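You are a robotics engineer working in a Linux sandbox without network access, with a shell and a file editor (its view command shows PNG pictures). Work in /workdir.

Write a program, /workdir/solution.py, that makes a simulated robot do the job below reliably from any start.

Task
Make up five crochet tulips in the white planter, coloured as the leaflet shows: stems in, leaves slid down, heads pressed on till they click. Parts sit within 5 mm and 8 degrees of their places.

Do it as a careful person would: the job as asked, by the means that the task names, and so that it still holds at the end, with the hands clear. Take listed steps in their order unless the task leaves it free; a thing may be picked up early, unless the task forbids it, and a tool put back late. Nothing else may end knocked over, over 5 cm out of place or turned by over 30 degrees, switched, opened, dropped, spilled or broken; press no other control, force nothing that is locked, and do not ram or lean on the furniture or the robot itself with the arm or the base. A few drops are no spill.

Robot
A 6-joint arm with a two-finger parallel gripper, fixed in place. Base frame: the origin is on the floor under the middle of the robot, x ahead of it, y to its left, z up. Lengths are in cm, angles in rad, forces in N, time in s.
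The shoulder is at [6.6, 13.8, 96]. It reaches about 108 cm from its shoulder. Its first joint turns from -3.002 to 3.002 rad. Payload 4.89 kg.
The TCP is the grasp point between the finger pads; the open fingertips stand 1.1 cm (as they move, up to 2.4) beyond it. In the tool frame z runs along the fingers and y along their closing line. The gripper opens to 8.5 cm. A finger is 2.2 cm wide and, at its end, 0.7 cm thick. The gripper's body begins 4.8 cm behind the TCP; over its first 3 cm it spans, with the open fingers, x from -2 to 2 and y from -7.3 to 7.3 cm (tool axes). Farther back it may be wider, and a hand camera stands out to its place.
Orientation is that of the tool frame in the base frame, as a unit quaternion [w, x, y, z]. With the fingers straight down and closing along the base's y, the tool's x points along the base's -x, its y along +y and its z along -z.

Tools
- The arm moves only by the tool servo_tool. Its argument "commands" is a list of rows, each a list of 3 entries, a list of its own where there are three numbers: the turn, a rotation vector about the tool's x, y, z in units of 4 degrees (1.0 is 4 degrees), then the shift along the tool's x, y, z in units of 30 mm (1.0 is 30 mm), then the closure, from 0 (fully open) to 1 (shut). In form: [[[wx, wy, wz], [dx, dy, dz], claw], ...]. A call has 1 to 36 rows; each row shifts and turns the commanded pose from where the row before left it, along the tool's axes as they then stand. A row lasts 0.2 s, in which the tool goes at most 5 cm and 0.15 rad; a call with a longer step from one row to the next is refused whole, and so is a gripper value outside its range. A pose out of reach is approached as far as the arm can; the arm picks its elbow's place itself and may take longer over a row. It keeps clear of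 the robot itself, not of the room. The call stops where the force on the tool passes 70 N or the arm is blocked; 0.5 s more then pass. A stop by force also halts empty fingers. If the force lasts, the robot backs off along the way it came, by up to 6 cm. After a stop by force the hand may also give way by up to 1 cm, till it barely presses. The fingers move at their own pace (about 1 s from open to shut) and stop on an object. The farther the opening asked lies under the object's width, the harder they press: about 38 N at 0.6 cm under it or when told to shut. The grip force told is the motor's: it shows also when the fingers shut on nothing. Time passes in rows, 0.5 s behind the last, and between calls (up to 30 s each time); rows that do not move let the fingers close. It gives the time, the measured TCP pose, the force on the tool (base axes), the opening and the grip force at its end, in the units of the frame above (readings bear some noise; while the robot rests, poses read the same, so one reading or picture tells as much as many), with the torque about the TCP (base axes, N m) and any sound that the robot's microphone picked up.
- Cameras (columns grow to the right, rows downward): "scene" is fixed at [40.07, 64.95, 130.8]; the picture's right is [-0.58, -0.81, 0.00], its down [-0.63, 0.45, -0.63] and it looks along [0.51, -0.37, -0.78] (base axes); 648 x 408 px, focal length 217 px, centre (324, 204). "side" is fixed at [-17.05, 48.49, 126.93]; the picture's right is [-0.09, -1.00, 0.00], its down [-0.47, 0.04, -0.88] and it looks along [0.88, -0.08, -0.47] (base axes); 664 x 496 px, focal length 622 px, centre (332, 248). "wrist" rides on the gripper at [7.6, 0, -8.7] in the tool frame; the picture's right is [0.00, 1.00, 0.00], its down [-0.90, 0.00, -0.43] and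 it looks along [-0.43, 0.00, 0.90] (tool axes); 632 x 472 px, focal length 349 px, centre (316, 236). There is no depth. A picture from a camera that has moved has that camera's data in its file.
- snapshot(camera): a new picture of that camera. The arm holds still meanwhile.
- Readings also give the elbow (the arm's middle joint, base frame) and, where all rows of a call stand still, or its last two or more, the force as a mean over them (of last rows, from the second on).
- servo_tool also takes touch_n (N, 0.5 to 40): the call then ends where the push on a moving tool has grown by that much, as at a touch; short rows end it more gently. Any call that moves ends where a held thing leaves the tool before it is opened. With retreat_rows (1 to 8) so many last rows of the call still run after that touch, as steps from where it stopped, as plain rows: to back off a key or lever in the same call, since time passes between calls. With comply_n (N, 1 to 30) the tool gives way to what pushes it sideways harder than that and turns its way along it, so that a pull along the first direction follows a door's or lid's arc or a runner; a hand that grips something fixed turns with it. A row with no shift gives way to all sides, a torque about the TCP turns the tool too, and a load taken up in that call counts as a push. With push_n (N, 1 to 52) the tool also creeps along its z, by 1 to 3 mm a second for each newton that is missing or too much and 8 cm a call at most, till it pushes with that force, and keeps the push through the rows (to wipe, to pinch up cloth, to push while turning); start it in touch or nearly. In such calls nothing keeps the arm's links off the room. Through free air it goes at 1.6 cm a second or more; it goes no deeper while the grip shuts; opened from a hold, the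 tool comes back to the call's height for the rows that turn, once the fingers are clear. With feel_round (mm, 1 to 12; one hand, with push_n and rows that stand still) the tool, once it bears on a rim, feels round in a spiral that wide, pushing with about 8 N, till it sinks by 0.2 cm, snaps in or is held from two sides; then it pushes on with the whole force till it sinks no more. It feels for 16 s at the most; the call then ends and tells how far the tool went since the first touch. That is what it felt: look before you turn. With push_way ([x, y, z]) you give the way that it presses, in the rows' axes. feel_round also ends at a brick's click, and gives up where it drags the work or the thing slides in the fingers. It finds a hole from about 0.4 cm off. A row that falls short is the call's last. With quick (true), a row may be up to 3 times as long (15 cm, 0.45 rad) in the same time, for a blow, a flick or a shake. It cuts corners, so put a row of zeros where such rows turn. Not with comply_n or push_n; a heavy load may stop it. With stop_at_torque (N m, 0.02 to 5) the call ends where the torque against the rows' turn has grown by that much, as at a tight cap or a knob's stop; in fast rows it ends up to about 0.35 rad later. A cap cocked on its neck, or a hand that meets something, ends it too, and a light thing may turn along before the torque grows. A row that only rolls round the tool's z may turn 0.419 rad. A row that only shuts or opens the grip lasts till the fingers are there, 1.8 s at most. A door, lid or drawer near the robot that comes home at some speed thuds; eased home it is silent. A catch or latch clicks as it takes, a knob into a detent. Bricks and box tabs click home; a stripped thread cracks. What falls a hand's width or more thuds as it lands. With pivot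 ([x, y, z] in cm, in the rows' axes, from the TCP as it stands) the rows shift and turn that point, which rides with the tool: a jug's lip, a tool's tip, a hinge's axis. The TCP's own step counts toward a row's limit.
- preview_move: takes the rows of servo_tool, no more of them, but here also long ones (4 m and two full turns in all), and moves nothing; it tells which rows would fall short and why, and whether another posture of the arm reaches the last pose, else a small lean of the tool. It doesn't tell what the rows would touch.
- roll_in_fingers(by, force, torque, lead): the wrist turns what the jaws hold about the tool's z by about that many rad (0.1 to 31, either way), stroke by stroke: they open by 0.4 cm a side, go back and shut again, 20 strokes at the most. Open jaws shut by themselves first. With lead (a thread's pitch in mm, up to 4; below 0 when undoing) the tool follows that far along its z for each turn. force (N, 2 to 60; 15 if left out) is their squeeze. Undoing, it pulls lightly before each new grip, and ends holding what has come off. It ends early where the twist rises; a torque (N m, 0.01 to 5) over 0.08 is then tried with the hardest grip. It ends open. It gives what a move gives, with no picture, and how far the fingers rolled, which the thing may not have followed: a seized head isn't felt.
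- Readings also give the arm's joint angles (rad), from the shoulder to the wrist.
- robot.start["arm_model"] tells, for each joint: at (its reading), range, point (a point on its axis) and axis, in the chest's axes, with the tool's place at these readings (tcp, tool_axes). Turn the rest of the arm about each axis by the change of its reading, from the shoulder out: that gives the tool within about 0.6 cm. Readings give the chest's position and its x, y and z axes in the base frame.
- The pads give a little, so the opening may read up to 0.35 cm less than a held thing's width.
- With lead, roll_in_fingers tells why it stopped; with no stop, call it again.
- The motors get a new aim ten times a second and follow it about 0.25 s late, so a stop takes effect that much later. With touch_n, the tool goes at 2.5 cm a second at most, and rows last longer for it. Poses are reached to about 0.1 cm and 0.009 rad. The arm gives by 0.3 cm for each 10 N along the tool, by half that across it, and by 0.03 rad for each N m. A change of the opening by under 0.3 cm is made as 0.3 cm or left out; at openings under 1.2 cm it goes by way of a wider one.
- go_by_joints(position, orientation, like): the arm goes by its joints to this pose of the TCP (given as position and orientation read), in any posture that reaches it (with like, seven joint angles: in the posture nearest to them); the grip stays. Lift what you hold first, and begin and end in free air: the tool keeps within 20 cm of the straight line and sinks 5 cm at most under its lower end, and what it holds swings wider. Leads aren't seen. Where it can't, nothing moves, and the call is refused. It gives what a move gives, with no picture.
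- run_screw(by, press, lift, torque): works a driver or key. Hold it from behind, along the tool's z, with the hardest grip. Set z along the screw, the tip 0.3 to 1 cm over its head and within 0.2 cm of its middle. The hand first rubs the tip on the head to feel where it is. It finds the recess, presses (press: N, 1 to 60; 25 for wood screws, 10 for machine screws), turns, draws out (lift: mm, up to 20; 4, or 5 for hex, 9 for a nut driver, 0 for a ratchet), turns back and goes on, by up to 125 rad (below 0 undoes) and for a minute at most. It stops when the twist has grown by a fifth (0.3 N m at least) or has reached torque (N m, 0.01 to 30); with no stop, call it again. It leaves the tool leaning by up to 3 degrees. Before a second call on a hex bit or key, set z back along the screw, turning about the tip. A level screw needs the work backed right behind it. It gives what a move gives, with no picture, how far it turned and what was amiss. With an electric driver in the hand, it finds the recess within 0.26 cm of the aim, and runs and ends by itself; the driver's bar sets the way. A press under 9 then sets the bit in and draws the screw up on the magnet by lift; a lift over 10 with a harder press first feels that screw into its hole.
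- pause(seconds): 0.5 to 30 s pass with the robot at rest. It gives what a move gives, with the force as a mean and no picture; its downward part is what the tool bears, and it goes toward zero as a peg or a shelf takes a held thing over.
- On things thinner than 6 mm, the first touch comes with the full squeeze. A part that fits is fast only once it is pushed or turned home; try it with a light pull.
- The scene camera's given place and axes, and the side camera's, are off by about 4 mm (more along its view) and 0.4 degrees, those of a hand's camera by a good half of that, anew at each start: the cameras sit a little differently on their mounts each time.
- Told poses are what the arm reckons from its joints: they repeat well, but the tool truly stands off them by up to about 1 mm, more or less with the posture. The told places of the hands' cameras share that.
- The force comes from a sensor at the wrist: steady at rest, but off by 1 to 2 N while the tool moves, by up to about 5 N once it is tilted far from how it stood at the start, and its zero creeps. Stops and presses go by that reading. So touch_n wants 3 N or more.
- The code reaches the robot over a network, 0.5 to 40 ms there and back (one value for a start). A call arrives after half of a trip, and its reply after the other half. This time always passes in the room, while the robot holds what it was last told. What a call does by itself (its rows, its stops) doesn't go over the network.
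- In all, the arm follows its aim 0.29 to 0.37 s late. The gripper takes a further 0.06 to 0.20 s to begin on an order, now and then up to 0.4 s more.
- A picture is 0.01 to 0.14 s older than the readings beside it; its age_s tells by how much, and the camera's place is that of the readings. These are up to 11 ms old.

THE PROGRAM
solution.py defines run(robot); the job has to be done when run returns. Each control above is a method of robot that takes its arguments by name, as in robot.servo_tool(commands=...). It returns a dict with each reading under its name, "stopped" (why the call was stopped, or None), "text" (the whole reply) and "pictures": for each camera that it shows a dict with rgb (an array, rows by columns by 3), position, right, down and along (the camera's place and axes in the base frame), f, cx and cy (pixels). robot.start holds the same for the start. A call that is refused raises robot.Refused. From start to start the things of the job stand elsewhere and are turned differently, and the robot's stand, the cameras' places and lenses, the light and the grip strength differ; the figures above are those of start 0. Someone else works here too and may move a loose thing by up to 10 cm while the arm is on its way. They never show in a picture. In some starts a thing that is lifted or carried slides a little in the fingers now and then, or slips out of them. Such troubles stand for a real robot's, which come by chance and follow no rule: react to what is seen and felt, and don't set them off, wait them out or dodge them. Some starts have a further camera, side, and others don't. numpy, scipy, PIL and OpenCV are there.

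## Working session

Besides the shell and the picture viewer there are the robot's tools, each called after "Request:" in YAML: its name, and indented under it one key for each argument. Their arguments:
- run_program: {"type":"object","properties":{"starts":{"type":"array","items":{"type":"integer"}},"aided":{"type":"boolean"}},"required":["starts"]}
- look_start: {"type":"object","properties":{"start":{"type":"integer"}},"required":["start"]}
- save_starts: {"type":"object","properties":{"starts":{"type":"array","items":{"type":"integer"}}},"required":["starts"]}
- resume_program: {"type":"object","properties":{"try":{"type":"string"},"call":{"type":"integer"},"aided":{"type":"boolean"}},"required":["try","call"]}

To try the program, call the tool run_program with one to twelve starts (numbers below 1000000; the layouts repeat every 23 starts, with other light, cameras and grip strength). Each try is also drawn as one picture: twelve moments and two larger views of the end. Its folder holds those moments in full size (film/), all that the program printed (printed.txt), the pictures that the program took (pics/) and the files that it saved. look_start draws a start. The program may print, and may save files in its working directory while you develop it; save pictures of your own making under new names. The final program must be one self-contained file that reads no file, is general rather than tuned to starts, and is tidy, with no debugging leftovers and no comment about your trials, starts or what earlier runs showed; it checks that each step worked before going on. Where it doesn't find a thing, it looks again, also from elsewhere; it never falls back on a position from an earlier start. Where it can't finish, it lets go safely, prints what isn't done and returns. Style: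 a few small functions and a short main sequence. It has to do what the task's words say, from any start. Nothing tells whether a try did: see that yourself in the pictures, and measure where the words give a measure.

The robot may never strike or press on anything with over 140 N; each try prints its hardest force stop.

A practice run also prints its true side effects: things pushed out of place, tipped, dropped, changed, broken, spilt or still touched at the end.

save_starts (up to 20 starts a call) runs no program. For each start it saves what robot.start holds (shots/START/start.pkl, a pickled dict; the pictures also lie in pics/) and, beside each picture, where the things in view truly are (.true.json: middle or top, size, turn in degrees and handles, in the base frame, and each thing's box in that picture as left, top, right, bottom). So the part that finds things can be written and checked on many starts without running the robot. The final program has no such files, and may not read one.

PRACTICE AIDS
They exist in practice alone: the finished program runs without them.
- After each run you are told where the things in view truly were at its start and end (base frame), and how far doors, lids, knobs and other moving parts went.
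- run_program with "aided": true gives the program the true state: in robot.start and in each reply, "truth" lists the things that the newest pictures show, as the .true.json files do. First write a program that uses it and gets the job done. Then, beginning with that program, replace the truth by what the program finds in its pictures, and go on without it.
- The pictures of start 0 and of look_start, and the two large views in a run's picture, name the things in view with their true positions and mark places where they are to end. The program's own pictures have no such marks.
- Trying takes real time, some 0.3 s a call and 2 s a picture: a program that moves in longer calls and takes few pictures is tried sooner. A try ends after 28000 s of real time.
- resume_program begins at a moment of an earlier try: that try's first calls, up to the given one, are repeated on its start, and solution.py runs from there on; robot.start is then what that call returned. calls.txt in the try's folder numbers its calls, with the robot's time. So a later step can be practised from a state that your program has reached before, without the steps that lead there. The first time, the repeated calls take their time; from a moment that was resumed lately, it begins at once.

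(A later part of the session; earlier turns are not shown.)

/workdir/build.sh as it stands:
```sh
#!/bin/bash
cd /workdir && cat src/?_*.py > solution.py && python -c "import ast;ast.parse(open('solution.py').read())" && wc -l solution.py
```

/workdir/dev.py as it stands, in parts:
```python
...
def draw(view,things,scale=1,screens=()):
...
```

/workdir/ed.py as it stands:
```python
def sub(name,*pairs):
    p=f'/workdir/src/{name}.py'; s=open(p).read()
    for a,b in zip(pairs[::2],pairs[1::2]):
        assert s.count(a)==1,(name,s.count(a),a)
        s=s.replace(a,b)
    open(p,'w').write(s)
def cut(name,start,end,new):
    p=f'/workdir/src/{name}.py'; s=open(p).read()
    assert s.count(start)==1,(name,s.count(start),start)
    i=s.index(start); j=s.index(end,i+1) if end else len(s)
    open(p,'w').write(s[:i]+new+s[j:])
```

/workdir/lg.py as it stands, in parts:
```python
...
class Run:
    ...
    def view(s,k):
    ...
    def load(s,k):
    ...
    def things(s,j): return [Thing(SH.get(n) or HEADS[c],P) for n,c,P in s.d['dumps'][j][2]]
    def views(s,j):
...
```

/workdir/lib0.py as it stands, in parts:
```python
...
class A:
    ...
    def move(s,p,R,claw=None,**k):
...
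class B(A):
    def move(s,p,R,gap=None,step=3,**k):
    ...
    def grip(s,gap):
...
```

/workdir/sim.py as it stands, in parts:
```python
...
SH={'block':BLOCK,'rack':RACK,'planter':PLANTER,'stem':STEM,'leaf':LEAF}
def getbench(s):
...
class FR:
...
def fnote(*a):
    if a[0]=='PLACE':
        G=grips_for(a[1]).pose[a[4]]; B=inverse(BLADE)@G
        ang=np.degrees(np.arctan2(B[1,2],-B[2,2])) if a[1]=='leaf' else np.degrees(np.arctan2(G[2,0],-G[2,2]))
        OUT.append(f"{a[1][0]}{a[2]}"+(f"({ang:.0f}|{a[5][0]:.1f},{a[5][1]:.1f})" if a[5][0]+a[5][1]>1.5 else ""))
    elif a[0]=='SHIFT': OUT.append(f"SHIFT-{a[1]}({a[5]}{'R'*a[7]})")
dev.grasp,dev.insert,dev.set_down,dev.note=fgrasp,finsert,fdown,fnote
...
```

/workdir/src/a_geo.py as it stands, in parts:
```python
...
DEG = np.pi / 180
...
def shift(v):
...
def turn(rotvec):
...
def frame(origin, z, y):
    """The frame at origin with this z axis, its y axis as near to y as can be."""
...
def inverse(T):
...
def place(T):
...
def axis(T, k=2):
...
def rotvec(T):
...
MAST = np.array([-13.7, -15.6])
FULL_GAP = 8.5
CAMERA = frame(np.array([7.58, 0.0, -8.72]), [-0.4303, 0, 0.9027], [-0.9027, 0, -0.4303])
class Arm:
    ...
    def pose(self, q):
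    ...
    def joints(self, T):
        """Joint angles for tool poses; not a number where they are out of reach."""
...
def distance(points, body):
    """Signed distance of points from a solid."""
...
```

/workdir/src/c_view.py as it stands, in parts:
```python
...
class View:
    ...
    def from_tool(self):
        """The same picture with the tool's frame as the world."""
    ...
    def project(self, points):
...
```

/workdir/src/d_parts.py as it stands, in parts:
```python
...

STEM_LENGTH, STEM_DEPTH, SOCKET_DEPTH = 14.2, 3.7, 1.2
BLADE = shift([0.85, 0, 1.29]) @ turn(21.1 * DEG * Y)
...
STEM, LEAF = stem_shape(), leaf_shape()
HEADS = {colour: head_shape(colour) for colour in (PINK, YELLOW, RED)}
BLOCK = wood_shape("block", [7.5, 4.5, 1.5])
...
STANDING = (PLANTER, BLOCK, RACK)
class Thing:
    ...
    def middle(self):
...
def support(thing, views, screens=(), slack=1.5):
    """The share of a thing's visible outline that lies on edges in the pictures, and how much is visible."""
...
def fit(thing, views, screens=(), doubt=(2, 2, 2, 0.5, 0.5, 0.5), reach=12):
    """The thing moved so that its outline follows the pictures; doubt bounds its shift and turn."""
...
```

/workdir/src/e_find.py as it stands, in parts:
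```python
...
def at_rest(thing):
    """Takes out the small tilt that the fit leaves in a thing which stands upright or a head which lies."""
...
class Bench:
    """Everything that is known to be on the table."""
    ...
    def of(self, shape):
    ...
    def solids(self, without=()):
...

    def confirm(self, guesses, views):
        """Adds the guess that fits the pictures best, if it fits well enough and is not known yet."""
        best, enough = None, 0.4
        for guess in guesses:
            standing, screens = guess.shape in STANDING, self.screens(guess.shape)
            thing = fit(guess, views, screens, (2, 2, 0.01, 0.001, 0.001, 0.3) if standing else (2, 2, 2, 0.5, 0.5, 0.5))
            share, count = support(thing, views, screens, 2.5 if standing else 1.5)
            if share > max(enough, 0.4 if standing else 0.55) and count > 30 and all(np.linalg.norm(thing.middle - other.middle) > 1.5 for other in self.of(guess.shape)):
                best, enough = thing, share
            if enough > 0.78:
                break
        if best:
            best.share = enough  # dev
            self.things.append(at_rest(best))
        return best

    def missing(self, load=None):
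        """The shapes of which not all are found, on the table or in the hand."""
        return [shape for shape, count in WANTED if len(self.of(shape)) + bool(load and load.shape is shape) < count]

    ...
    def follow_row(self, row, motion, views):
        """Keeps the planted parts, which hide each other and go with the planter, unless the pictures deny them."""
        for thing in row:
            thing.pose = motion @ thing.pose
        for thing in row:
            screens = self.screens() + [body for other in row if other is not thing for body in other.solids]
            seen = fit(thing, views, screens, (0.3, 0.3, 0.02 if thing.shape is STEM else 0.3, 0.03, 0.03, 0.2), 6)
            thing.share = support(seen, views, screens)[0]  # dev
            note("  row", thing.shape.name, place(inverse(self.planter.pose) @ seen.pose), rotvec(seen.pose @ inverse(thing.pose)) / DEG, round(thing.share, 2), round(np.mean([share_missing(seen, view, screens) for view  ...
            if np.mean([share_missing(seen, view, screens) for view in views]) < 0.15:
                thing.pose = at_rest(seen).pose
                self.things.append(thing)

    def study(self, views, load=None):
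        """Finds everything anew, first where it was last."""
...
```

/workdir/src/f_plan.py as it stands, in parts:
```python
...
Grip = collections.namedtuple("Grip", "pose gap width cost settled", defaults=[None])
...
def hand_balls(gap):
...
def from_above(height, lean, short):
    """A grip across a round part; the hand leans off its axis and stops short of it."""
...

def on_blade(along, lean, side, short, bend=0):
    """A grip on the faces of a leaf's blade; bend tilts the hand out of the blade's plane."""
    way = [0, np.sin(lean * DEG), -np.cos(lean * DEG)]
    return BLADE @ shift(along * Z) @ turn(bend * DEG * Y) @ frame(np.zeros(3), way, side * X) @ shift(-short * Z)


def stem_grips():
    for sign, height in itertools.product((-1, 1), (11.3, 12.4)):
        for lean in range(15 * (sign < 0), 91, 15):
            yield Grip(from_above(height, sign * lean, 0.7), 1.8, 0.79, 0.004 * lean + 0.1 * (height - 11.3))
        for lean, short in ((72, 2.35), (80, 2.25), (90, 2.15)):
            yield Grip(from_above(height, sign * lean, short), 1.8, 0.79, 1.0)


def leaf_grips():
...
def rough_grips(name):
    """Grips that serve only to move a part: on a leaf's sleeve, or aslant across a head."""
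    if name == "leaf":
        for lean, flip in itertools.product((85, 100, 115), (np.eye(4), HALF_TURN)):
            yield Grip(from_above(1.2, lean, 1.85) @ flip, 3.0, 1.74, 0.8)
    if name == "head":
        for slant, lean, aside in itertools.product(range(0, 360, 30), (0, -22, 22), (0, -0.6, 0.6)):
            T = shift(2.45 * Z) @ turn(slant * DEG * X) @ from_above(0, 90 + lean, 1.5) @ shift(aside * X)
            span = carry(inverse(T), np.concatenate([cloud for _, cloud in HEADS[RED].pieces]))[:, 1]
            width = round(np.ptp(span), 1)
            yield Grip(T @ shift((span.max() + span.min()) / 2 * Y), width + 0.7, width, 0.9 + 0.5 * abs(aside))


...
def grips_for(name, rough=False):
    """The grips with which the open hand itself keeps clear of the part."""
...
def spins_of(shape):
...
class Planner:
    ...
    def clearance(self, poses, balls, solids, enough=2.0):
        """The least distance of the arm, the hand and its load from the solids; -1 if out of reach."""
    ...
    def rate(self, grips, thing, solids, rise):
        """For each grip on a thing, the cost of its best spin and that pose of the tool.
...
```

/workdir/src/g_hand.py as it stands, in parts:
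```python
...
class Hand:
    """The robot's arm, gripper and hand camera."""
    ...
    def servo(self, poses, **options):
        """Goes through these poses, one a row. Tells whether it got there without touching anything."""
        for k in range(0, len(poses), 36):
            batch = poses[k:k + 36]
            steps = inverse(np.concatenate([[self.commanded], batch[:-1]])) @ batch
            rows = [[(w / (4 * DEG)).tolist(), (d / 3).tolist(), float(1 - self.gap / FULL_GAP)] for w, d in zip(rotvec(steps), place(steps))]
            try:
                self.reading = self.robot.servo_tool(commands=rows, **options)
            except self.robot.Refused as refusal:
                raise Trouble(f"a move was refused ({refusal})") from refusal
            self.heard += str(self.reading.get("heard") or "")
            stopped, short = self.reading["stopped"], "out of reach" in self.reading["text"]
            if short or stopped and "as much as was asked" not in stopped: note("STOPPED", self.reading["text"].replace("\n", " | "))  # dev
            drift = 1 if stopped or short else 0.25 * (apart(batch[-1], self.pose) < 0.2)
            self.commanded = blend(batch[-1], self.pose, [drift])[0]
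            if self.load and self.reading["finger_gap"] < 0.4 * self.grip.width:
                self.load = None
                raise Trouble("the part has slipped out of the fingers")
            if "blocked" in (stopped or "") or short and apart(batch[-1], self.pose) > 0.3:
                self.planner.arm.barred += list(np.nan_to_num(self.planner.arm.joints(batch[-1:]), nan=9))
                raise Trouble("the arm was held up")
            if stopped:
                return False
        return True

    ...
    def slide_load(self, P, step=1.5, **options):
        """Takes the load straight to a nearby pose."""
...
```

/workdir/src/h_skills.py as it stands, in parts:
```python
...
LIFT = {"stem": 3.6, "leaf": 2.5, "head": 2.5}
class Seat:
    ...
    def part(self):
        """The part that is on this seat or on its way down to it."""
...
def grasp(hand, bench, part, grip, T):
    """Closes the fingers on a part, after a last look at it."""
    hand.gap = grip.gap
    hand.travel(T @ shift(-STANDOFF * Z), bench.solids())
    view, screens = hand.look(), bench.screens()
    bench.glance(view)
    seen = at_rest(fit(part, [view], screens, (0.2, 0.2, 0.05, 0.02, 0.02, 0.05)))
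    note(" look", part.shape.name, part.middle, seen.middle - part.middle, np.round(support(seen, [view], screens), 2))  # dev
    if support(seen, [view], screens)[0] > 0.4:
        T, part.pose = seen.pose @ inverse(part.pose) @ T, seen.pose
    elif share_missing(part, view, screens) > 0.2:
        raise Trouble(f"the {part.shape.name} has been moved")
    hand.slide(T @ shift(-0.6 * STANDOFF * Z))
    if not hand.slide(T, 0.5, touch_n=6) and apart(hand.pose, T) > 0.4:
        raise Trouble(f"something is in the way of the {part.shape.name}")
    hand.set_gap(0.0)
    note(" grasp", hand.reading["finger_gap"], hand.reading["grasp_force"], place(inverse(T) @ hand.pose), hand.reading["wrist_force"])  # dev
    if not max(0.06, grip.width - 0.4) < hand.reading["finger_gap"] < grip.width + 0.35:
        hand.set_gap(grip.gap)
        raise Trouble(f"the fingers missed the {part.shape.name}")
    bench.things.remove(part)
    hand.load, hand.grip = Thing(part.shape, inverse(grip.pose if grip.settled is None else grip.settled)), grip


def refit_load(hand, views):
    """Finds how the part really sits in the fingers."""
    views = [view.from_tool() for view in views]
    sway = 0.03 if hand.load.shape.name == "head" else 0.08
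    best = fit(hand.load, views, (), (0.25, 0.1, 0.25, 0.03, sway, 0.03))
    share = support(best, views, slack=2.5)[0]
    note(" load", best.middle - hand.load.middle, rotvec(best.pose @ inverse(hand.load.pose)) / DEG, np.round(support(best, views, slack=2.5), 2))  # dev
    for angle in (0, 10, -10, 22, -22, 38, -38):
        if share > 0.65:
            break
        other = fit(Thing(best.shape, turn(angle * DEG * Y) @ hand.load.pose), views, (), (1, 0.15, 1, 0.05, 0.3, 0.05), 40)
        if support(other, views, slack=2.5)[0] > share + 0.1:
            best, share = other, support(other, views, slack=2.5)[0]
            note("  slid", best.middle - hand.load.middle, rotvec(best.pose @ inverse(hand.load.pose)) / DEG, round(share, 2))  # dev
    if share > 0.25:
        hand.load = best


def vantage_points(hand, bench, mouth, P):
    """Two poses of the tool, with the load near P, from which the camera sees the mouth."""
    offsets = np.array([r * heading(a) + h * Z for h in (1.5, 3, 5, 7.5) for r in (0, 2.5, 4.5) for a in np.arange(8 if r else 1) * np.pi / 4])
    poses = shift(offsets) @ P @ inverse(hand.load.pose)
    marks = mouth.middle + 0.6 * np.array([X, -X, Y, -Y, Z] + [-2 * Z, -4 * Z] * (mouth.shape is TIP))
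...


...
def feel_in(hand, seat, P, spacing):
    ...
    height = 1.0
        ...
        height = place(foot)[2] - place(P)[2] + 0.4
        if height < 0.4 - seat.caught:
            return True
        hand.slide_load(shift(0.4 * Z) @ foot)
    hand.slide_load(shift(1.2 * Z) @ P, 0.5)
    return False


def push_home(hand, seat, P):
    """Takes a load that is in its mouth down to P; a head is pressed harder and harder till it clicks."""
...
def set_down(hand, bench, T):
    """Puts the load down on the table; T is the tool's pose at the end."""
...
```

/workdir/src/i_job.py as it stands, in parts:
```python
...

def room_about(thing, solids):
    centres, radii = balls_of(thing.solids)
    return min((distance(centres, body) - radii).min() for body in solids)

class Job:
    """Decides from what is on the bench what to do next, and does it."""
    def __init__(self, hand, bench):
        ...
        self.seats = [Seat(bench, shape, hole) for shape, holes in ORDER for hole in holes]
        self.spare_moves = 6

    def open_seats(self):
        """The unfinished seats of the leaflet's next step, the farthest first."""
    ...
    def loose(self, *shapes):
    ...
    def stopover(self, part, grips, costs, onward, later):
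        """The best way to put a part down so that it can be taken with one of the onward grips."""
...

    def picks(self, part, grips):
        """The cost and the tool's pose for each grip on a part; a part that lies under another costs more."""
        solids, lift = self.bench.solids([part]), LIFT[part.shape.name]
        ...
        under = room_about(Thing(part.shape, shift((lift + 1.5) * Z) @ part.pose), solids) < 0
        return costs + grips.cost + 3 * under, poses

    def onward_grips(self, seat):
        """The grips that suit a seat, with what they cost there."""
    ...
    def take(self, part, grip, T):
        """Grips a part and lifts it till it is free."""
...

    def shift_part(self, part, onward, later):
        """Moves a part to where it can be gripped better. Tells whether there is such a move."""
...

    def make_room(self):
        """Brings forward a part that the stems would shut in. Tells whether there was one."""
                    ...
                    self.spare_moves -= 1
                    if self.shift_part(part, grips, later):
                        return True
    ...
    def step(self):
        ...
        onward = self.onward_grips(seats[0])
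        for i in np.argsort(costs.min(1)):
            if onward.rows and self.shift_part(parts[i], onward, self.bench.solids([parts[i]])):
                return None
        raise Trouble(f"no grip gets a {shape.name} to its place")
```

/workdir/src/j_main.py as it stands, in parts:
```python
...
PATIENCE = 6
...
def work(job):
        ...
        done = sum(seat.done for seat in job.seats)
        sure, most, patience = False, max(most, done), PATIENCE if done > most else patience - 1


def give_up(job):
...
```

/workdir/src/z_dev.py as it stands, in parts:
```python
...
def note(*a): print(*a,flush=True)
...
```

```bash
cd /workdir && export OMP_NUM_THREADS=1 OPENBLAS_NUM_THREADS=1 && cat dev.py | head -30 && cat > t7.py <<'E'
from lg import *
r=Run('017_start2')
th=r.things(0); views=r.views(0); scr=[t.solids[0] for t in th if t.shape in STANDING]
for t in th:
    if t.shape is STEM:
        out=[]
        for d in (0,-1.2,1.2,-2.4,2.4):
            f=fit(Thing(STEM,t.pose@shift(d*Z)),views,scr); out.append((round(f.middle[2],2),round(support(f,views,scr)[0],2)))
        print(t.middle,out)
log=r.d['log']
for k in range(len(log)-1):
    if log[k][2] and log[k][2][0]=='stem' and log[k+1][2] and not log[k-1][2]:
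        V=[r.view(k).from_tool(),r.view(k+1).from_tool()]; L=r.load(k); out=[]
        for d in (0,-1.2,1.2,-2.4,2.4):
            f=fit(Thing(STEM,L.pose@shift(d*Z)),V,(),(0.25,0.1,0.25,.03,.08,.03)); out.append((round((f.middle-L.middle)@axis(L.pose),2),np.round(support(f,V,slack=2.5),2).tolist()))
        print(k,out)
E
python t7.py
```

```text
import sys,pickle,json,glob,time
from sheet import sheet
for f in sorted(x[:-3] for x in __import__('os').listdir('/workdir/src') if x[1]=='_'):
    exec(open(f'/workdir/src/{f}.py').read())
PAL=np.array([[0,0,0],[90,130,190],[0,200,0],[255,120,200],[230,0,0],[255,230,0],[200,160,90],[100,50,20],[240,240,240],[90,90,90]],np.uint8)
def load(s):
    p=sorted(glob.glob(f'/workdir/runs/*_start{s}/survey.pkl'))[-1]
    d=pickle.load(open(p,'rb')); lens=Lens(); lens.mount=d['mount']
    return [View(p,lens,r['finger_gap']) for p,r in d['log']],d['planter'],d
def truth(s):
    return json.load(open(f'/workdir/shots/{s}/pics/000_scene.true.json'))['things']
np.set_printoptions(precision=2,suppress=True,linewidth=200)
def draw(view,things,scale=1,screens=()):
    im=cv2.resize(view.rgb[:,:,::-1],None,fx=scale,fy=scale,interpolation=cv2.INTER_CUBIC)
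    for t in things:
        P,N,C=outline(view,t)
        for p in view.project(P):
            if np.abs(p).max()<2000: cv2.circle(im,tuple(np.rint(((p+.5)*scale-.5)*8).astype(int).tolist()),6,(255,0,255) if t.shape.name!='head' else (255,255,0),-1,cv2.LINE_AA,3)
    return im
NAMES={PINK:'pink',RED:'red',YELLOW:'yellow'}
def tname(t):
    return {'stem':'tulip stem','leaf':'leaf pair','planter':'white planter'}.get(t.shape.name) or (NAMES[t.shape.colour]+' tulip head' if t.shape.name=='head' else None)
def tcentre(t):
    return carry(t.pose,np.array([[0,0,{'stem':7.1,'leaf':4.14,'planter':2.75,'head':2.45}[t.shape.name]]]))[0]
def check(bench,T,verbose=False):
    out=[]
    for t in T:
        c=[b for b in bench.things if tname(b)==t['name']]
        if not c: out.append('MISSING '+t['name']); continue
        b=min(c,key=lambda b:np.linalg.norm(tcentre(b)-t['centre'])); e=tcentre(b)-t['centre']; dt=between(axis(b.pose),Z)/DEG-t['tilt']
[ 48.63 -46.22  82.37] [(np.float64(82.35), np.float64(0.9)), (np.float64(82.35), np.float64(0.91)), (np.float64(82.37), np.float64(0.91)), (np.float64(82.36), np.float64(0.9)), (np.float64(85.12), np.float64(0.57))]
[ 53.84 -46.36  82.36] [(np.float64(82.37), np.float64(0.88)), (np.float64(82.37), np.float64(0.86)), (np.float64(82.37), np.float64(0.86)), (np.float64(82.35), np.float64(0.87)), (np.float64(85.0), np.float64(0.6))]
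[ 48.49 -51.42  82.36] [(np.float64(82.35), np.float64(0.82)), (np.float64(82.34), np.float64(0.81)), (np.float64(82.35), np.float64(0.82)), (np.float64(82.33), np.float64(0.82)), (np.float64(84.94), np.float64(0.77))]
[ 53.53 -51.58  84.21] [(np.float64(84.23), np.float64(0.77)), (np.float64(84.22), np.float64(0.75)), (np.float64(84.82), np.float64(0.78)), (np.float64(83.98), np.float64(0.77)), (np.float64(86.26), np.float64(0.65))]
[ 58.96 -49.13  82.33] [(np.float64(82.23), np.float64(0.7)), (np.float64(82.25), np.float64(0.69)), (np.float64(82.34), np.float64(0.67)), (np.float64(78.15), np.float64(0.52)), (np.float64(84.08), np.float64(0.6))]
15 [(np.float64(-0.1), [0.81, 34.0]), (np.float64(-1.21), [0.63, 32.0]), (np.float64(1.06), [0.67, 36.0]), (np.float64(-2.37), [0.61, 30.0]), (np.float64(2.19), [0.53, 42.0])]
19 [(np.float64(-0.04), [0.9, 86.0]), (np.float64(-1.16), [0.82, 80.0]), (np.float64(0.82), [0.83, 80.0]), (np.float64(-2.3), [0.84, 71.0]), (np.float64(2.09), [0.65, 93.0])]
23 [(np.float64(0.1), [0.9, 86.0]), (np.float64(-1.17), [0.75, 82.0]), (np.float64(0.96), [0.74, 84.0]), (np.float64(-2.3), [0.85, 68.0]), (np.float64(2.11), [0.6, 89.0])]
27 [(np.float64(-0.13), [0.91, 86.0]), (np.float64(-1.21), [0.8, 81.0]), (np.float64(0.92), [0.76, 83.0]), (np.float64(-2.32), [0.84, 72.0]), (np.float64(1.83), [0.62, 100.0])]
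31 [(np.float64(-0.02), [0.7, 97.0]), (np.float64(-1.33), [0.9, 84.0]), (np.float64(1.09), [0.75, 81.0]), (np.float64(-2.29), [0.93, 82.0]), (np.float64(2.25), [0.66, 82.0])]
```

```bash
cd /workdir && export OMP_NUM_THREADS=1 OPENBLAS_NUM_THREADS=1 && cat > t7.py <<'E'
from lg import *
r=Run('017_start2')
th=r.things(0); views=r.views(0); scr=[t.solids[0] for t in th if t.shape in STANDING]
t=[t for t in th if t.shape is STEM][3]
print(axis(t.pose))
true=Thing(STEM,shift([53.7,-51.5,74.4]))
print(support(true,views,scr),support(t,views,scr), fit(true,views,scr).middle, support(fit(true,views,scr),views,scr))
tiles=[]
for v in views:
    im=draw(v,[t],3); c=(v.project(t.middle[None])[0]*3).astype(int)
    im=cv2.copyMakeBorder(im,600,600,600,600,cv2.BORDER_CONSTANT); c=np.clip(c+600,200,[im.shape[1]-200,im.shape[0]-200])
    tiles.append(im[c[1]-200:c[1]+200,c[0]-160:c[0]+160])
cv2.imwrite('v/a.png',np.vstack([np.hstack(tiles[:5]),np.hstack(tiles[5:10])]))
E
python t7.py
```

```text
[-0. -0.  1.]
(np.float64(0.7551020408163265), 95) (np.float64(0.591304347826087), 112) [ 53.53 -51.58  84.21] (np.float64(0.7477477477477478), 108)
```

View /workdir/v/a.png

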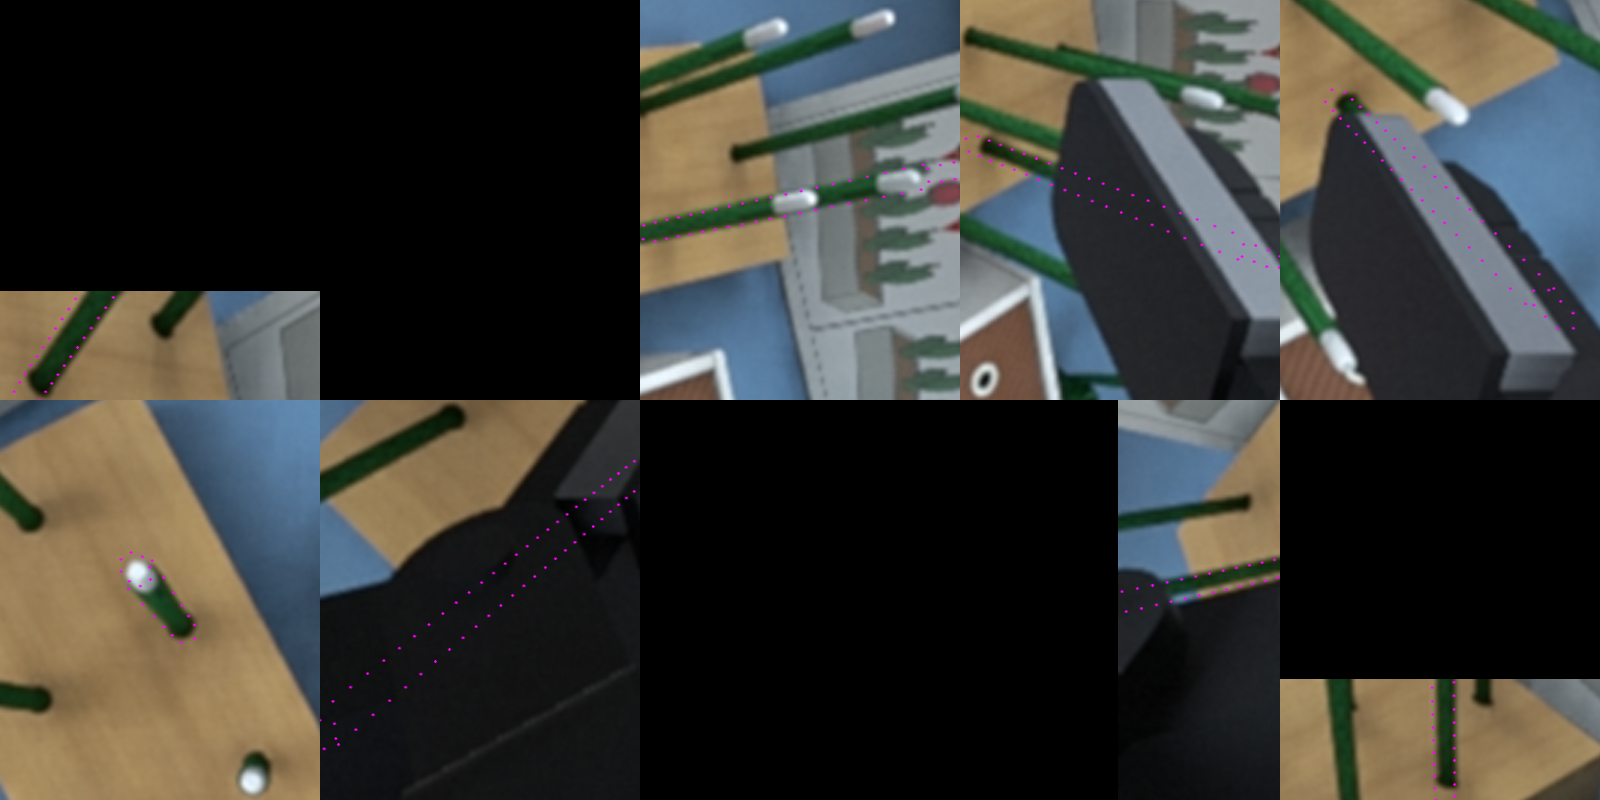

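```bash
cd /workdir && python - <<'E'
from ed import *
cut('e_find','    def confirm(self, guesses, views):','    def missing(self','''    def locate(self, guess, views):
        """The guess fitted to the pictures; boxes stand on the table, and stems in the block on their holes' floors."""
        screens = self.screens(guess.shape)
        if guess.shape in STANDING:
            return fit(guess, views, screens, (2, 2, 0.001, 0.001, 0.001, 0.3))
        thing = fit(guess, views, screens)
        foot = np.append(thing.middle[:2], self.level + BLOCK_FLOOR)
        if thing.shape is STEM and axis(thing.pose)[2] > 0.98 and any(distance(foot, block.solids[0]) < 0 for block in self.of(BLOCK)):
            return fit(Thing(STEM, shift(foot)), views, screens, (0.5, 0.5, 0.001, 0.01, 0.01, 0.01))
        return thing

    def confirm(self, guesses, views):
        """Adds the guess that fits the pictures best, if it fits well enough and is not known yet."""
        best, enough = None, 0
        for thing in (self.locate(guess, views) for guess in guesses):
            slack, least = (2.5, 0.4) if thing.shape in STANDING else (1.5, 0.55)
            share, count = support(thing, views, self.screens(thing.shape), slack)
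            new = all(np.linalg.norm(thing.middle - other.middle) > 1.5 for other in self.of(thing.shape))
            if new and count > 30 and share > max(enough, least):
                best, enough = thing, share
            if enough > 0.78:
                break
        if best:
            best.share = enough  # dev
            self.things.append(at_rest(best))
        return best

''')
sub('d_parts','STEM_LENGTH, STEM_DEPTH, SOCKET_DEPTH = 14.2, 3.7, 1.2','STEM_LENGTH, STEM_DEPTH, SOCKET_DEPTH, BLOCK_FLOOR = 14.2, 3.7, 1.2, 0.4')
cut('e_find','''            seen = fit(thing, views, screens, (0.3, 0.3, 0.02 if''','''            thing.share = support(seen''','''            seen = thing if thing.shape is STEM else fit(thing, views, screens, (0.3, 0.3, 0.3, 0.03, 0.03, 0.2), 6)
''')
cut('h_skills','def refit_load(hand, views):','def vantage_points','''def refit_load(hand, views):
    """Finds how the part really sits in the fingers, even if it has turned or slid in them."""
    views, load = [view.from_tool() for view in views], hand.load
    sway = 0.03 if load.shape.name == "head" else 0.08
    best = fit(load, views, (), (0.25, 0.1, 0.25, 0.03, sway, 0.03))
    share = support(best, views, slack=2.5)[0]
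    note(" load", best.middle - hand.load.middle, rotvec(best.pose @ inverse(hand.load.pose)) / DEG, np.round(support(best, views, slack=2.5), 2))  # dev
    slips = [turn(angle * DEG * Y) @ load.pose for angle in (0, 10, -10, 22, -22, 38, -38)]
    for pose in slips + [load.pose @ shift(slid * Z) for slid in (-1, -2, 1)]:
        if share > 0.8:
            break
        other = fit(Thing(load.shape, pose), views, (), (1, 0.15, 1, 0.05, 0.3, 0.05), 40)
        if support(other, views, slack=2.5)[0] > share + 0.1:
            best, share = other, support(other, views, slack=2.5)[0]
            note("  slid", best.middle - hand.load.middle, rotvec(best.pose @ inverse(hand.load.pose)) / DEG, round(share, 2))  # dev
    if share > 0.25:
        hand.load = best


''')
sub('h_skills','''        if height < 0.4 - seat.caught:
            return True
        hand.slide_load(shift(0.4 * Z) @ foot)
    hand.slide_load(shift(1.2 * Z) @ P, 0.5)
    return False
''','''        if height < 0.4 - seat.caught:
            return True
        if height > 1.1:
            break
        hand.slide_load(shift(0.4 * Z) @ foot)
    hand.slide_load(shift(max(height, 1.2) * Z) @ P, 0.5)
    return False
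''',
'''if not max(0.06, grip.width - 0.4) < hand''','''if not max(SHUT, grip.width - 0.4) < hand''')
sub('g_hand','''self.reading["finger_gap"] < 0.4 * self.grip.width:''','''self.reading["finger_gap"] < max(SHUT, self.grip.width / 2 - 0.1):''')
sub('a_geo','FULL_GAP = 8.5','FULL_GAP, SHUT = 8.5, 0.025')
sub('f_plan','''    for sign, height in itertools.product((-1, 1), (11.3, 12.4)):
        for lean in range(15 * (sign < 0), 91, 15):
            yield Grip(from_above(height, sign * lean, 0.7), 1.8, 0.79, 0.004 * lean + 0.1 * (height - 11.3))
        for lean, short in ((72, 2.35), (80, 2.25), (90, 2.15)):
            yield Grip(from_above(height, sign * lean, short), 1.8, 0.79, 1.0)
''','''    for sign, height in itertools.product((-1, 1), (11.3, 12.4)):
        for lean in range(15 * (sign < 0), 91, 15):
            yield Grip(from_above(height, sign * lean, 0.7), 1.8, 0.79, 0.004 * lean + 0.1 * (height - 11.3))
    for sign, height in itertools.product((-1, 1), (8.5, 10.0, 11.3, 12.4)):
        for lean, short in ((60, 2.65), (72, 2.35), (80, 2.25), (90, 2.15)):
            yield Grip(from_above(height, sign * lean, short), 1.8, 0.79, 1.0)
''','''    """Grips that serve only to move a part: on a leaf's sleeve, or aslant across a head."""
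''','''    """Grips that serve only to move a part: low on a stem, on a leaf's sleeve, or aslant across a head."""
    if name == "stem":
        for height, lean in itertools.product((1.5, 3.0, 5.0, 7.0), (-80, 80, 90, -90, 100, -100)):
            yield Grip(from_above(height, lean, 2.2), 1.8, 0.79, 1.0 + 0.1 * abs(height - 7))
''')
sub('i_job','''        self.spare_moves = 6
''','''        self.spare_moves, self.whim, self.dice = 6, 0.0, np.random.default_rng(0)
''','''        """The cost and the tool's pose for each grip on a part; a part that lies under another costs more."""''',
'''        """The cost and the tool's pose for each grip on a part.

        A part that lies under another costs more. After setbacks some whim varies the choice.
        """''','return costs + grips.cost + 3 * under, poses','return costs + grips.cost + 3 * under + self.whim * self.dice.random(len(costs)), poses')
sub('j_main','''PATIENCE if done > most else patience - 1
''','''PATIENCE if done > most else patience - 1
        job.whim = 0.6 * (PATIENCE - patience)
''')
E
grep -n "whim" src/*.py
```

```text
src/i_job.py:21:        self.spare_moves, self.whim, self.dice = 6, 0.0, np.random.default_rng(0)
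src/i_job.py:74:        A part that lies under another costs more. After setbacks some whim varies the choice.
src/i_job.py:79:        return costs + grips.cost + 3 * under + self.whim * self.dice.random(len(costs)), poses
src/j_main.py:60:        job.whim = 0.6 * (PATIENCE - patience)
```

```bash
cd /workdir && export OMP_NUM_THREADS=1 OPENBLAS_NUM_THREADS=1 && cat > t8.py <<'E'
from lg import *
import sim
from sim import *
name,j,s=sys.argv[1],int(sys.argv[2]),int(sys.argv[3])
r=Run(name); th=r.things(j); b=Bench(th[0]); b.things=th; b.study(r.views(j))
st=pickle.load(open(f'shots/{s}/start.pkl','rb')); rb=FR(st); h=rb.h=Hand(rb); h.planner.level=b.level; job=Job(h,b); sim.OUT=[]
for x in job.seats: x.clicked=bool(x.part)
try:
    for n in range(40):
        if all(x.done for x in job.seats): break
        job.step()
except Trouble as e: sim.OUT.append('!!! '+str(e))
print(' '.join(sim.OUT))
E
time python t8.py 017_start2 -1 2; ./build.sh
```

```text
!!! no grip gets a stem to its place
1647 solution.py
real	0m5.128s
user	0m4.742s
sys	0m0.375s
```

```bash
cd /workdir && export OMP_NUM_THREADS=1 OPENBLAS_NUM_THREADS=1 && cat >> t8.py <<'E'
for p in job.loose(job.open_seats()[0].shape) if job.open_seats() else ():
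    G=grips_for(p.shape.name,True); L=inverse(b.planter.pose)@p.pose; P=h.planner
    print(f"at {place(L)} up {axis(L)} mid {p.middle} free {np.isfinite(P.rate(G,p,[],2.5)[0]).sum()} fixed {np.isfinite(P.rate(G,p,b.fixed,2.5)[0]).sum()} all {np.isfinite(P.rate(G,p,b.solids([p]),2.5)[0]).sum()} of {len(G.rows)}")
    for t in b.things:
        if t is not p:
            n=np.isfinite(P.rate(G,p,t.solids,2.5)[0]).sum(); print(t.shape.name,place(inverse(b.planter.pose)@t.pose),n)
E
python t8.py 017_start2 -1 2
```

```text
!!! no grip gets a stem to its place
at [-15.03 -10.41   0.42] up [0.89 0.45 0.  ] mid [ 42.97 -62.49  74.37] free 1 fixed 1 all 0 of 82
planter [0. 0. 0.] 0
stem [10.46  0.05  1.67] 1
stem [5.2  0.05 1.66] 1
stem [0.05 0.02 1.65] 1
stem [-5.16  0.04  1.65] 1
block [-21.51   3.9   -0.  ] 1
rack [ 14.47 -12.11   0.06] 1
rack [-15.11 -13.23   0.07] 1
head [-31.7  -17.58   1.82] 1
head [-13.33 -15.77   2.86] 1
head [ -6.05 -10.91   3.31] 0
head [-29.73  -4.43   1.92] 1
head [-23.8  -20.66   1.91] 1
leaf [ 5.2  -7.81  0.02] 1
leaf [-2.83  7.79 -0.02] 1
leaf [ 27.54 -14.73   0.04] 1
leaf [ 14.48 -12.11   1.43] 1
leaf [-35.2    3.3   -0.03] 1
```

```bash
cd /workdir && export OMP_NUM_THREADS=1 OPENBLAS_NUM_THREADS=1 && python - <<'E'
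from ed import *
sub('f_plan','''    for sign, height in itertools.product((-1, 1), (8.5, 10.0, 11.3, 12.4)):
        for lean, short in ((60, 2.65), (72, 2.35), (80, 2.25), (90, 2.15)):
            yield Grip(from_above(height, sign * lean, short), 1.8, 0.79, 1.0)
''','''    for sign, height, lean in itertools.product((-1, 1), (8.5, 10.0, 11.3, 12.4), (60, 72, 80, 90)):
        yield by_the_tips(height, sign * lean)
''','''        for height, lean in itertools.product((1.5, 3.0, 5.0, 7.0), (-80, 80, 90, -90, 100, -100)):
            yield Grip(from_above(height, lean, 2.2), 1.8, 0.79, 1.0 + 0.1 * abs(height - 7))
''','''        for sign, height, lean in itertools.product((-1, 1), (1.5, 3.0, 5.0, 7.0), (70, 90, 110)):
            yield by_the_tips(height, sign * lean)
''','''def stem_grips():''','''def by_the_tips(height, lean):
    """A grip so shallow that it takes a stem which lies on the table."""
    short = 2.12 + (0.11 + 0.8 * abs(np.cos(lean * DEG))) / abs(np.sin(lean * DEG))
    return Grip(from_above(height, lean, short), 1.8, 0.79, 1.0 + 0.1 * max(8 - height, 0))


def stem_grips():''')
E
time python t8.py 017_start2 -1 2; ./build.sh
```

```text
!!! no grip gets a stem to its place
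at [-15.03 -10.41   0.42] up [0.89 0.45 0.  ] mid [ 42.97 -62.49  74.37] free 24 fixed 24 all 0 of 82
planter [0. 0. 0.] 6
stem [10.46  0.05  1.67] 24
stem [5.2  0.05 1.66] 24
stem [0.05 0.02 1.65] 16
stem [-5.16  0.04  1.65] 12
block [-21.51   3.9   -0.  ] 24
rack [ 14.47 -12.11   0.06] 24
rack [-15.11 -13.23   0.07] 18
head [-31.7  -17.58   1.82] 24
head [-13.33 -15.77   2.86] 24
head [ -6.05 -10.91   3.31] 17
head [-29.73  -4.43   1.92] 24
head [-23.8  -20.66   1.91] 24
leaf [ 5.2  -7.81  0.02] 24
leaf [-2.83  7.79 -0.02] 24
leaf [ 27.54 -14.73   0.04] 24
leaf [ 14.48 -12.11   1.43] 24
leaf [-35.2    3.3   -0.03] 24
1652 solution.py
real	0m5.840s
user	0m5.441s
sys	0m0.391s
```

```bash
cd /workdir && export OMP_NUM_THREADS=1 OPENBLAS_NUM_THREADS=1 && python - <<'E'
from ed import *
sub('f_plan','(1.5, 3.0, 5.0, 7.0), (70, 90, 110))','range(1, 14), (55, 70, 90, 110, 125))')
E
cat >> t8.py <<'E'
    c,T=P.rate(G,p,[],2.5)
    for k in np.flatnonzero(np.isfinite(c)):
        g=G.rows[k].pose; print(k,place(g),np.round([P.clearance(T[k][None],hand_balls(1.8),t.solids)[0] for t in b.things if t is not p],1).min(), [t.shape.name for t in b.things if t is not p and P.clearance(T[k][None],hand_balls(1.8),t.solids)[0]<0.08])
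E
time python t8.py 017_start2 -1 2 | tail -70; ./build.sh
```

```text
leaf [ 27.54 -14.73   0.04] 67
leaf [ 14.48 -12.11   1.43] 67
leaf [-35.2    3.3   -0.03] 67
27 [-2.37  0.    9.27] -1.4 ['planter', 'stem', 'stem']
28 [-2.34  0.    8.91] -1.3 ['planter', 'stem']
29 [-2.23  0.    8.5 ] -1.1 ['planter']
31 [-2.37  0.   10.77] -1.6 ['planter', 'stem', 'stem']
32 [-2.34  0.   10.41] -1.4 ['planter', 'stem', 'stem']
33 [-2.23  0.   10.  ] -1.2 ['planter']
35 [-2.37  0.   12.07] -2.0 ['planter', 'stem', 'stem']
36 [-2.34  0.   11.71] -1.7 ['planter', 'stem', 'stem']
37 [-2.23  0.   11.3 ] -1.4 ['planter', 'stem']
39 [-2.37  0.   13.17] -2.5 ['planter', 'stem', 'stem', 'stem']
40 [-2.34  0.   12.81] -1.7 ['planter', 'stem', 'stem']
41 [-2.23  0.   12.4 ] -1.5 ['planter', 'stem', 'stem']
58 [-2.31  0.    2.61] -2.0 ['planter', 'stem', 'stem', 'rack', 'head']
59 [-2.38  0.    1.86] -0.7 ['rack', 'head']
60 [-2.23  0.    1.  ] -0.9 ['rack']
61 [-2.38  0.    0.14] -0.9 ['rack']
62 [-2.31  0.   -0.61] -1.0 ['rack']
63 [-2.31  0.    3.61] -2.2 ['planter', 'stem', 'stem', 'rack', 'head']
64 [-2.38  0.    2.86] -0.4 ['planter', 'rack', 'head']
65 [-2.23  0.    2.  ] -0.6 ['rack']
66 [-2.38  0.    1.14] -0.6 ['rack']
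67 [-2.31  0.    0.39] -0.8 ['rack']
68 [-2.31  0.    4.61] -2.1 ['planter', 'stem', 'stem', 'head']
69 [-2.38  0.    3.86] -0.6 ['planter', 'rack', 'head']
70 [-2.23  0.    3.  ] -0.5 ['rack']
71 [-2.38  0.    2.14] -0.4 ['rack']
72 [-2.31  0.    1.39] -0.4 ['rack']
74 [-2.38  0.    4.86] -0.7 ['planter', 'stem', 'head']
75 [-2.23  0.    4.  ] -0.1 ['planter', 'rack', 'head']
76 [-2.38  0.    3.14] -0.1 ['rack']
77 [-2.31  0.    2.39] -0.3 ['rack']
79 [-2.38  0.    5.86] -0.9 ['planter', 'stem']
80 [-2.23  0.    5.  ] -0.3 ['planter', 'head']
81 [-2.38  0.    4.14] 0.1 []
82 [-2.31  0.    3.39] 0.1 []
84 [-2.38  0.    6.86] -1.4 ['planter', 'stem']
85 [-2.23  0.    6.  ] -0.6 ['planter', 'head']
86 [-2.38  0.    5.14] 0.0 ['head']
87 [-2.31  0.    4.39] 0.1 []
89 [-2.38  0.    7.86] -1.4 ['planter', 'stem', 'stem']
90 [-2.23  0.    7.  ] -1.1 ['planter', 'head']
91 [-2.38  0.    6.14] -0.3 ['planter', 'head']
92 [-2.31  0.    5.39] -0.3 ['head']
94 [-2.38  0.    8.86] -1.5 ['planter', 'stem', 'stem']
95 [-2.23  0.    8.  ] -1.1 ['planter']
96 [-2.38  0.    7.14] -0.7 ['planter', 'head']
97 [-2.31  0.    6.39] -0.7 ['planter', 'head']
99 [-2.38  0.    9.86] -1.6 ['planter', 'stem', 'stem']
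100 [-2.23  0.    9.  ] -1.2 ['planter']
101 [-2.38  0.    8.14] -0.9 ['planter', 'head']
102 [-2.31  0.    7.39] -0.9 ['planter', 'head']
104 [-2.38  0.   10.86] -2.0 ['planter', 'stem', 'stem']
105 [-2.23  0.   10.  ] -1.2 ['planter']
106 [-2.38  0.    9.14] -1.1 ['planter']
107 [-2.31  0.    8.39] -0.9 ['planter', 'head']
109 [-2.38  0.   11.86] -2.3 ['planter', 'stem', 'stem']
110 [-2.23  0.   11.  ] -1.4 ['planter', 'stem']
111 [-2.38  0.   10.14] -1.3 ['planter']
112 [-2.31  0.    9.39] -1.1 ['planter', 'head']
114 [-2.38  0.   12.86] -2.7 ['planter', 'stem', 'stem', 'stem']
115 [-2.23  0.   12.  ] -1.5 ['planter', 'stem']
116 [-2.38  0.   11.14] -1.4 ['planter']
117 [-2.31  0.   10.39] -1.5 ['planter']
119 [-2.38  0.   13.86] -2.6 ['planter', 'stem', 'stem', 'stem']
120 [-2.23  0.   13.  ] -1.6 ['planter', 'stem', 'stem']
121 [-2.38  0.   12.14] -1.5 ['planter']
122 [-2.31  0.   11.39] -1.6 ['planter']
1652 solution.py
real	0m8.526s
user	0m8.085s
sys	0m0.412s
```

```bash
cd /workdir && export OMP_NUM_THREADS=1 OPENBLAS_NUM_THREADS=1 && python - <<'E'
from ed import *
cut('i_job','    def picks(self, part, grips):','    def onward_grips','''    def picks(self, part, grips, brush=0.0):
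        """The cost and the tool's pose for each grip on a part, if the hand may brush other things by so much.

        A part that lies under another costs more. After setbacks some whim varies the choice.
        """
        solids, lift = self.bench.solids([part]), LIFT[part.shape.name]
        costs, poses = self.planner.rate(grips, part, [(T, half, radius - brush) for T, half, radius in solids], lift)
        under = room_about(Thing(part.shape, shift((lift + 1.5) * Z) @ part.pose), solids) < 0
        return costs + grips.cost + 3 * under + self.whim * self.dice.random(len(costs)), poses

''')
cut('i_job','    def shift_part(self','    def make_room','''    def shift_part(self, parts, onward, efforts, later=None):
        """Moves one of the parts to where it can be gripped better. Tells whether there is such a move."""
        for (rough, brush), part in itertools.product(efforts, parts):
            grips = grips_for(part.shape.name, rough)
            costs, poses = self.picks(part, grips, brush)
            cost, k, T = self.stopover(part, grips, costs, onward, later or self.bench.solids([part]))
            if np.isfinite(cost):
                note("SHIFT", part.shape.name, part.middle, "to", place(T), round(cost, 2), k, rough, brush)  # dev
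                self.take(part, grips.rows[k], poses[k])
                set_down(self.hand, self.bench, T)
                return True
        return False

''')
sub('i_job','if self.shift_part(part, grips, later):','if self.shift_part([part], grips, EFFORTS[:2], later):',
'''        for i in np.argsort(costs.min(1)):
            if onward.rows and self.shift_part(parts[i], onward, self.bench.solids([parts[i]])):
                return None
''','''        if onward.rows and self.shift_part([parts[i] for i in np.argsort(costs.min(1))], onward, EFFORTS):
            return None
''','''

def room_about''','''EFFORTS = ((False, 0.0), (True, 0.0), (True, 0.3), (True, 0.6))


def room_about''')
E
sed -i "s/{'R'\*a\[7\]}/{'R'*a[7]}{a[8] or ''}/" sim.py
(time python t8.py 017_start2 -1 2 | head -1) & python sim.py 1 18; wait; ./build.sh
```

```text
1 [15s] SHIFT-head(1.22) SHIFT-leaf(1.08) s4 s3 s2 s1 s0 l4 l3 l2 l1 !!! no grip gets a leaf to its place ['step'] 
    at [  8.03 -10.84   0.91] up [0.57 0.76 0.31] x [-0.25 -0.2   0.95] reach 88 free 0 fixed 0 all 0 of 82
SHIFT-stem(7.27R0.3) s0(-60|2.4,0.4) l4 l3 l2 l1 l0(0|0.3,1.4)^2 h2 h3 h1 h4(45|1.0,0.6) h0
18 [26s] SHIFT-head(2.18R) s4 s3 s2 s1 s0 l4 l3 l2(20|0.7,0.9) l1(20|3.6,0.9) SHIFT-leaf(5.76R0.6) l0(45|1.6,1.1) h2 h3 h1 h4 h0
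1652 solution.py
real	0m20.381s
user	0m19.733s
sys	0m0.451s
```

```bash
cd /workdir && export OMP_NUM_THREADS=1 OPENBLAS_NUM_THREADS=1 && cat > t9.py <<'E'
from sim import *
import sim
s=1
T,hp,gap,ld,goal=pickle.load(open(f'v/fail{s}.pkl','rb')); b=getbench(s); b.things=[Thing(SH.get(n) or HEADS[c],P) for n,c,P in T]; b.planter=b.things[0]
st=pickle.load(open(f'shots/{s}/start.pkl','rb')); r=FR(st); h=r.h=Hand(r); h.planner.level=b.level; j=Job(h,b); P=h.planner
p=j.loose(LEAF)[0]; G=grips_for('leaf',True); print(len(G.rows),len(grips_for('leaf').rows))
for sol in ([],b.fixed,b.solids([p])):
    c,T=P.rate(G,p,sol,2.5); print([(k,round(c[k],2)) for k in np.flatnonzero(np.isfinite(c))])
for k in range(82,len(G.rows)):
    for sp in spins_of(LEAF):
        T=p.pose@sp@G.pose[k]; print(k,axis(T),place(T)[2]-b.level,P.arm.slack(P.arm.joints(T)),P.clearance(T[None],hand_balls(3.0),[]),[t.shape.name for t in b.things if t is not p and P.clearance(T[None],hand_balls(3.0),t.solids)[0]<0.08][:3])
on=j.onward_grips(j.open_seats()[0]); print(len(on.rows), on.cost.min())
E
python t9.py
```

```text
88 82
[(np.int64(82), np.float64(0.57)), (np.int64(83), np.float64(0.62)), (np.int64(84), np.float64(0.95)), (np.int64(85), np.float64(0.98)), (np.int64(86), np.float64(2.16)), (np.int64(87), np.float64(2.16))]
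[(np.int64(82), np.float64(0.57)), (np.int64(83), np.float64(0.62)), (np.int64(84), np.float64(0.95)), (np.int64(85), np.float64(0.98)), (np.int64(86), np.float64(2.16)), (np.int64(87), np.float64(2.16))]
[]
82 [ 0.13 -0.2  -0.97] 3.0789458069526603 0.2535437555917337 [0.41] ['rack', 'leaf']
82 [-0.26  0.3   0.92] -0.4121345512851775 -1.0 [-1.] ['planter', 'block', 'rack']
83 [ 0.13 -0.2  -0.97] 3.0789458069526603 0.1621408272400802 [0.41] ['rack']
83 [-0.26  0.3   0.92] -0.4121345512851775 -1.0 [-1.] ['planter', 'block', 'rack']
84 [ 0.33 -0.35 -0.88] 2.908634900138665 0.2680129626862868 [0.24] ['rack']
84 [-0.06  0.15  0.99] -0.542540868781785 -1.0 [-1.] ['planter', 'block', 'rack']
85 [ 0.33 -0.35 -0.88] 2.908634900138665 0.19650858563509138 [0.24] ['rack']
85 [-0.06  0.15  0.99] -0.542540868781785 -1.0 [-1.] ['planter', 'block', 'rack']
86 [ 0.5  -0.47 -0.73] 2.6275504710888526 0.2507254542099555 [0.1] ['rack']
86 [ 0.14 -0.01  0.99] -0.548528783199913 -1.0 [-1.] ['planter', 'block', 'rack']
87 [ 0.5  -0.47 -0.73] 2.6275504710888526 0.24333719955655914 [0.1] ['rack']
87 [ 0.14 -0.01  0.99] -0.548528783199913 -1.0 [-1.] ['planter', 'block', 'rack']
45 1.002245635482177
```

View /workdir/v/map1.png

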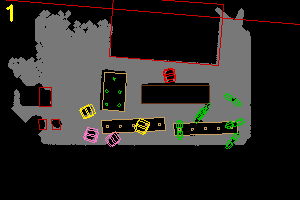

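```bash
cd /workdir && export OMP_NUM_THREADS=1 OPENBLAS_NUM_THREADS=1 && python - <<'E'
from ed import *
cut('f_plan','def on_blade(','def by_the_tips','''def on_blade(along, lean, side, short, bend=0):
    """A grip on the faces of a leaf's blade; bend tilts the hand out of the blade's plane."""
    way = [0, np.sin(lean * DEG), -np.cos(lean * DEG)]
    return BLADE @ shift(along * Z) @ frame(np.zeros(3), way, side * X) @ turn(side * bend * DEG * X) @ shift(-short * Z)


''')
sub('f_plan','''            yield Grip(from_above(1.2, lean, 1.85) @ flip, 3.0, 1.74, 0.8)
''','''            yield Grip(from_above(1.2, lean, 1.85) @ flip, 3.0, 1.74, 0.8)
        for sign, side, lean, bend in itertools.product((-1, 1), (-1, 1), (30, 50, 70, 90, 110), (-26, 26)):
            yield Grip(on_blade(4.8, sign * lean, side, 1.4, bend), 2.6, 0.15, 1.2, on_blade(4.8, sign * lean, side, 1.4))
''','''on a leaf's sleeve, or aslant across a head''','''on a leaf's sleeve, or aslant on a blade or a head''')
E
python - <<'E'
from dev import *
old=lambda along,lean,side,short,bend: BLADE @ shift(along * Z) @ turn(bend * DEG * Y) @ frame(np.zeros(3), [0, np.sin(lean * DEG), -np.cos(lean * DEG)], side * X) @ shift(-short * Z)
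for side in (-1,1): print(np.abs(old(5.3,0,side,1.1,18)-on_blade(5.3,0,side,1.1,18)).max(), np.abs(old(5.3,0,side,1.1,18)-on_blade(5.3,0,side,1.1,-18)).max())
E
```

```text
0.0 0.634256693891162
0.0 0.634256693891162
```

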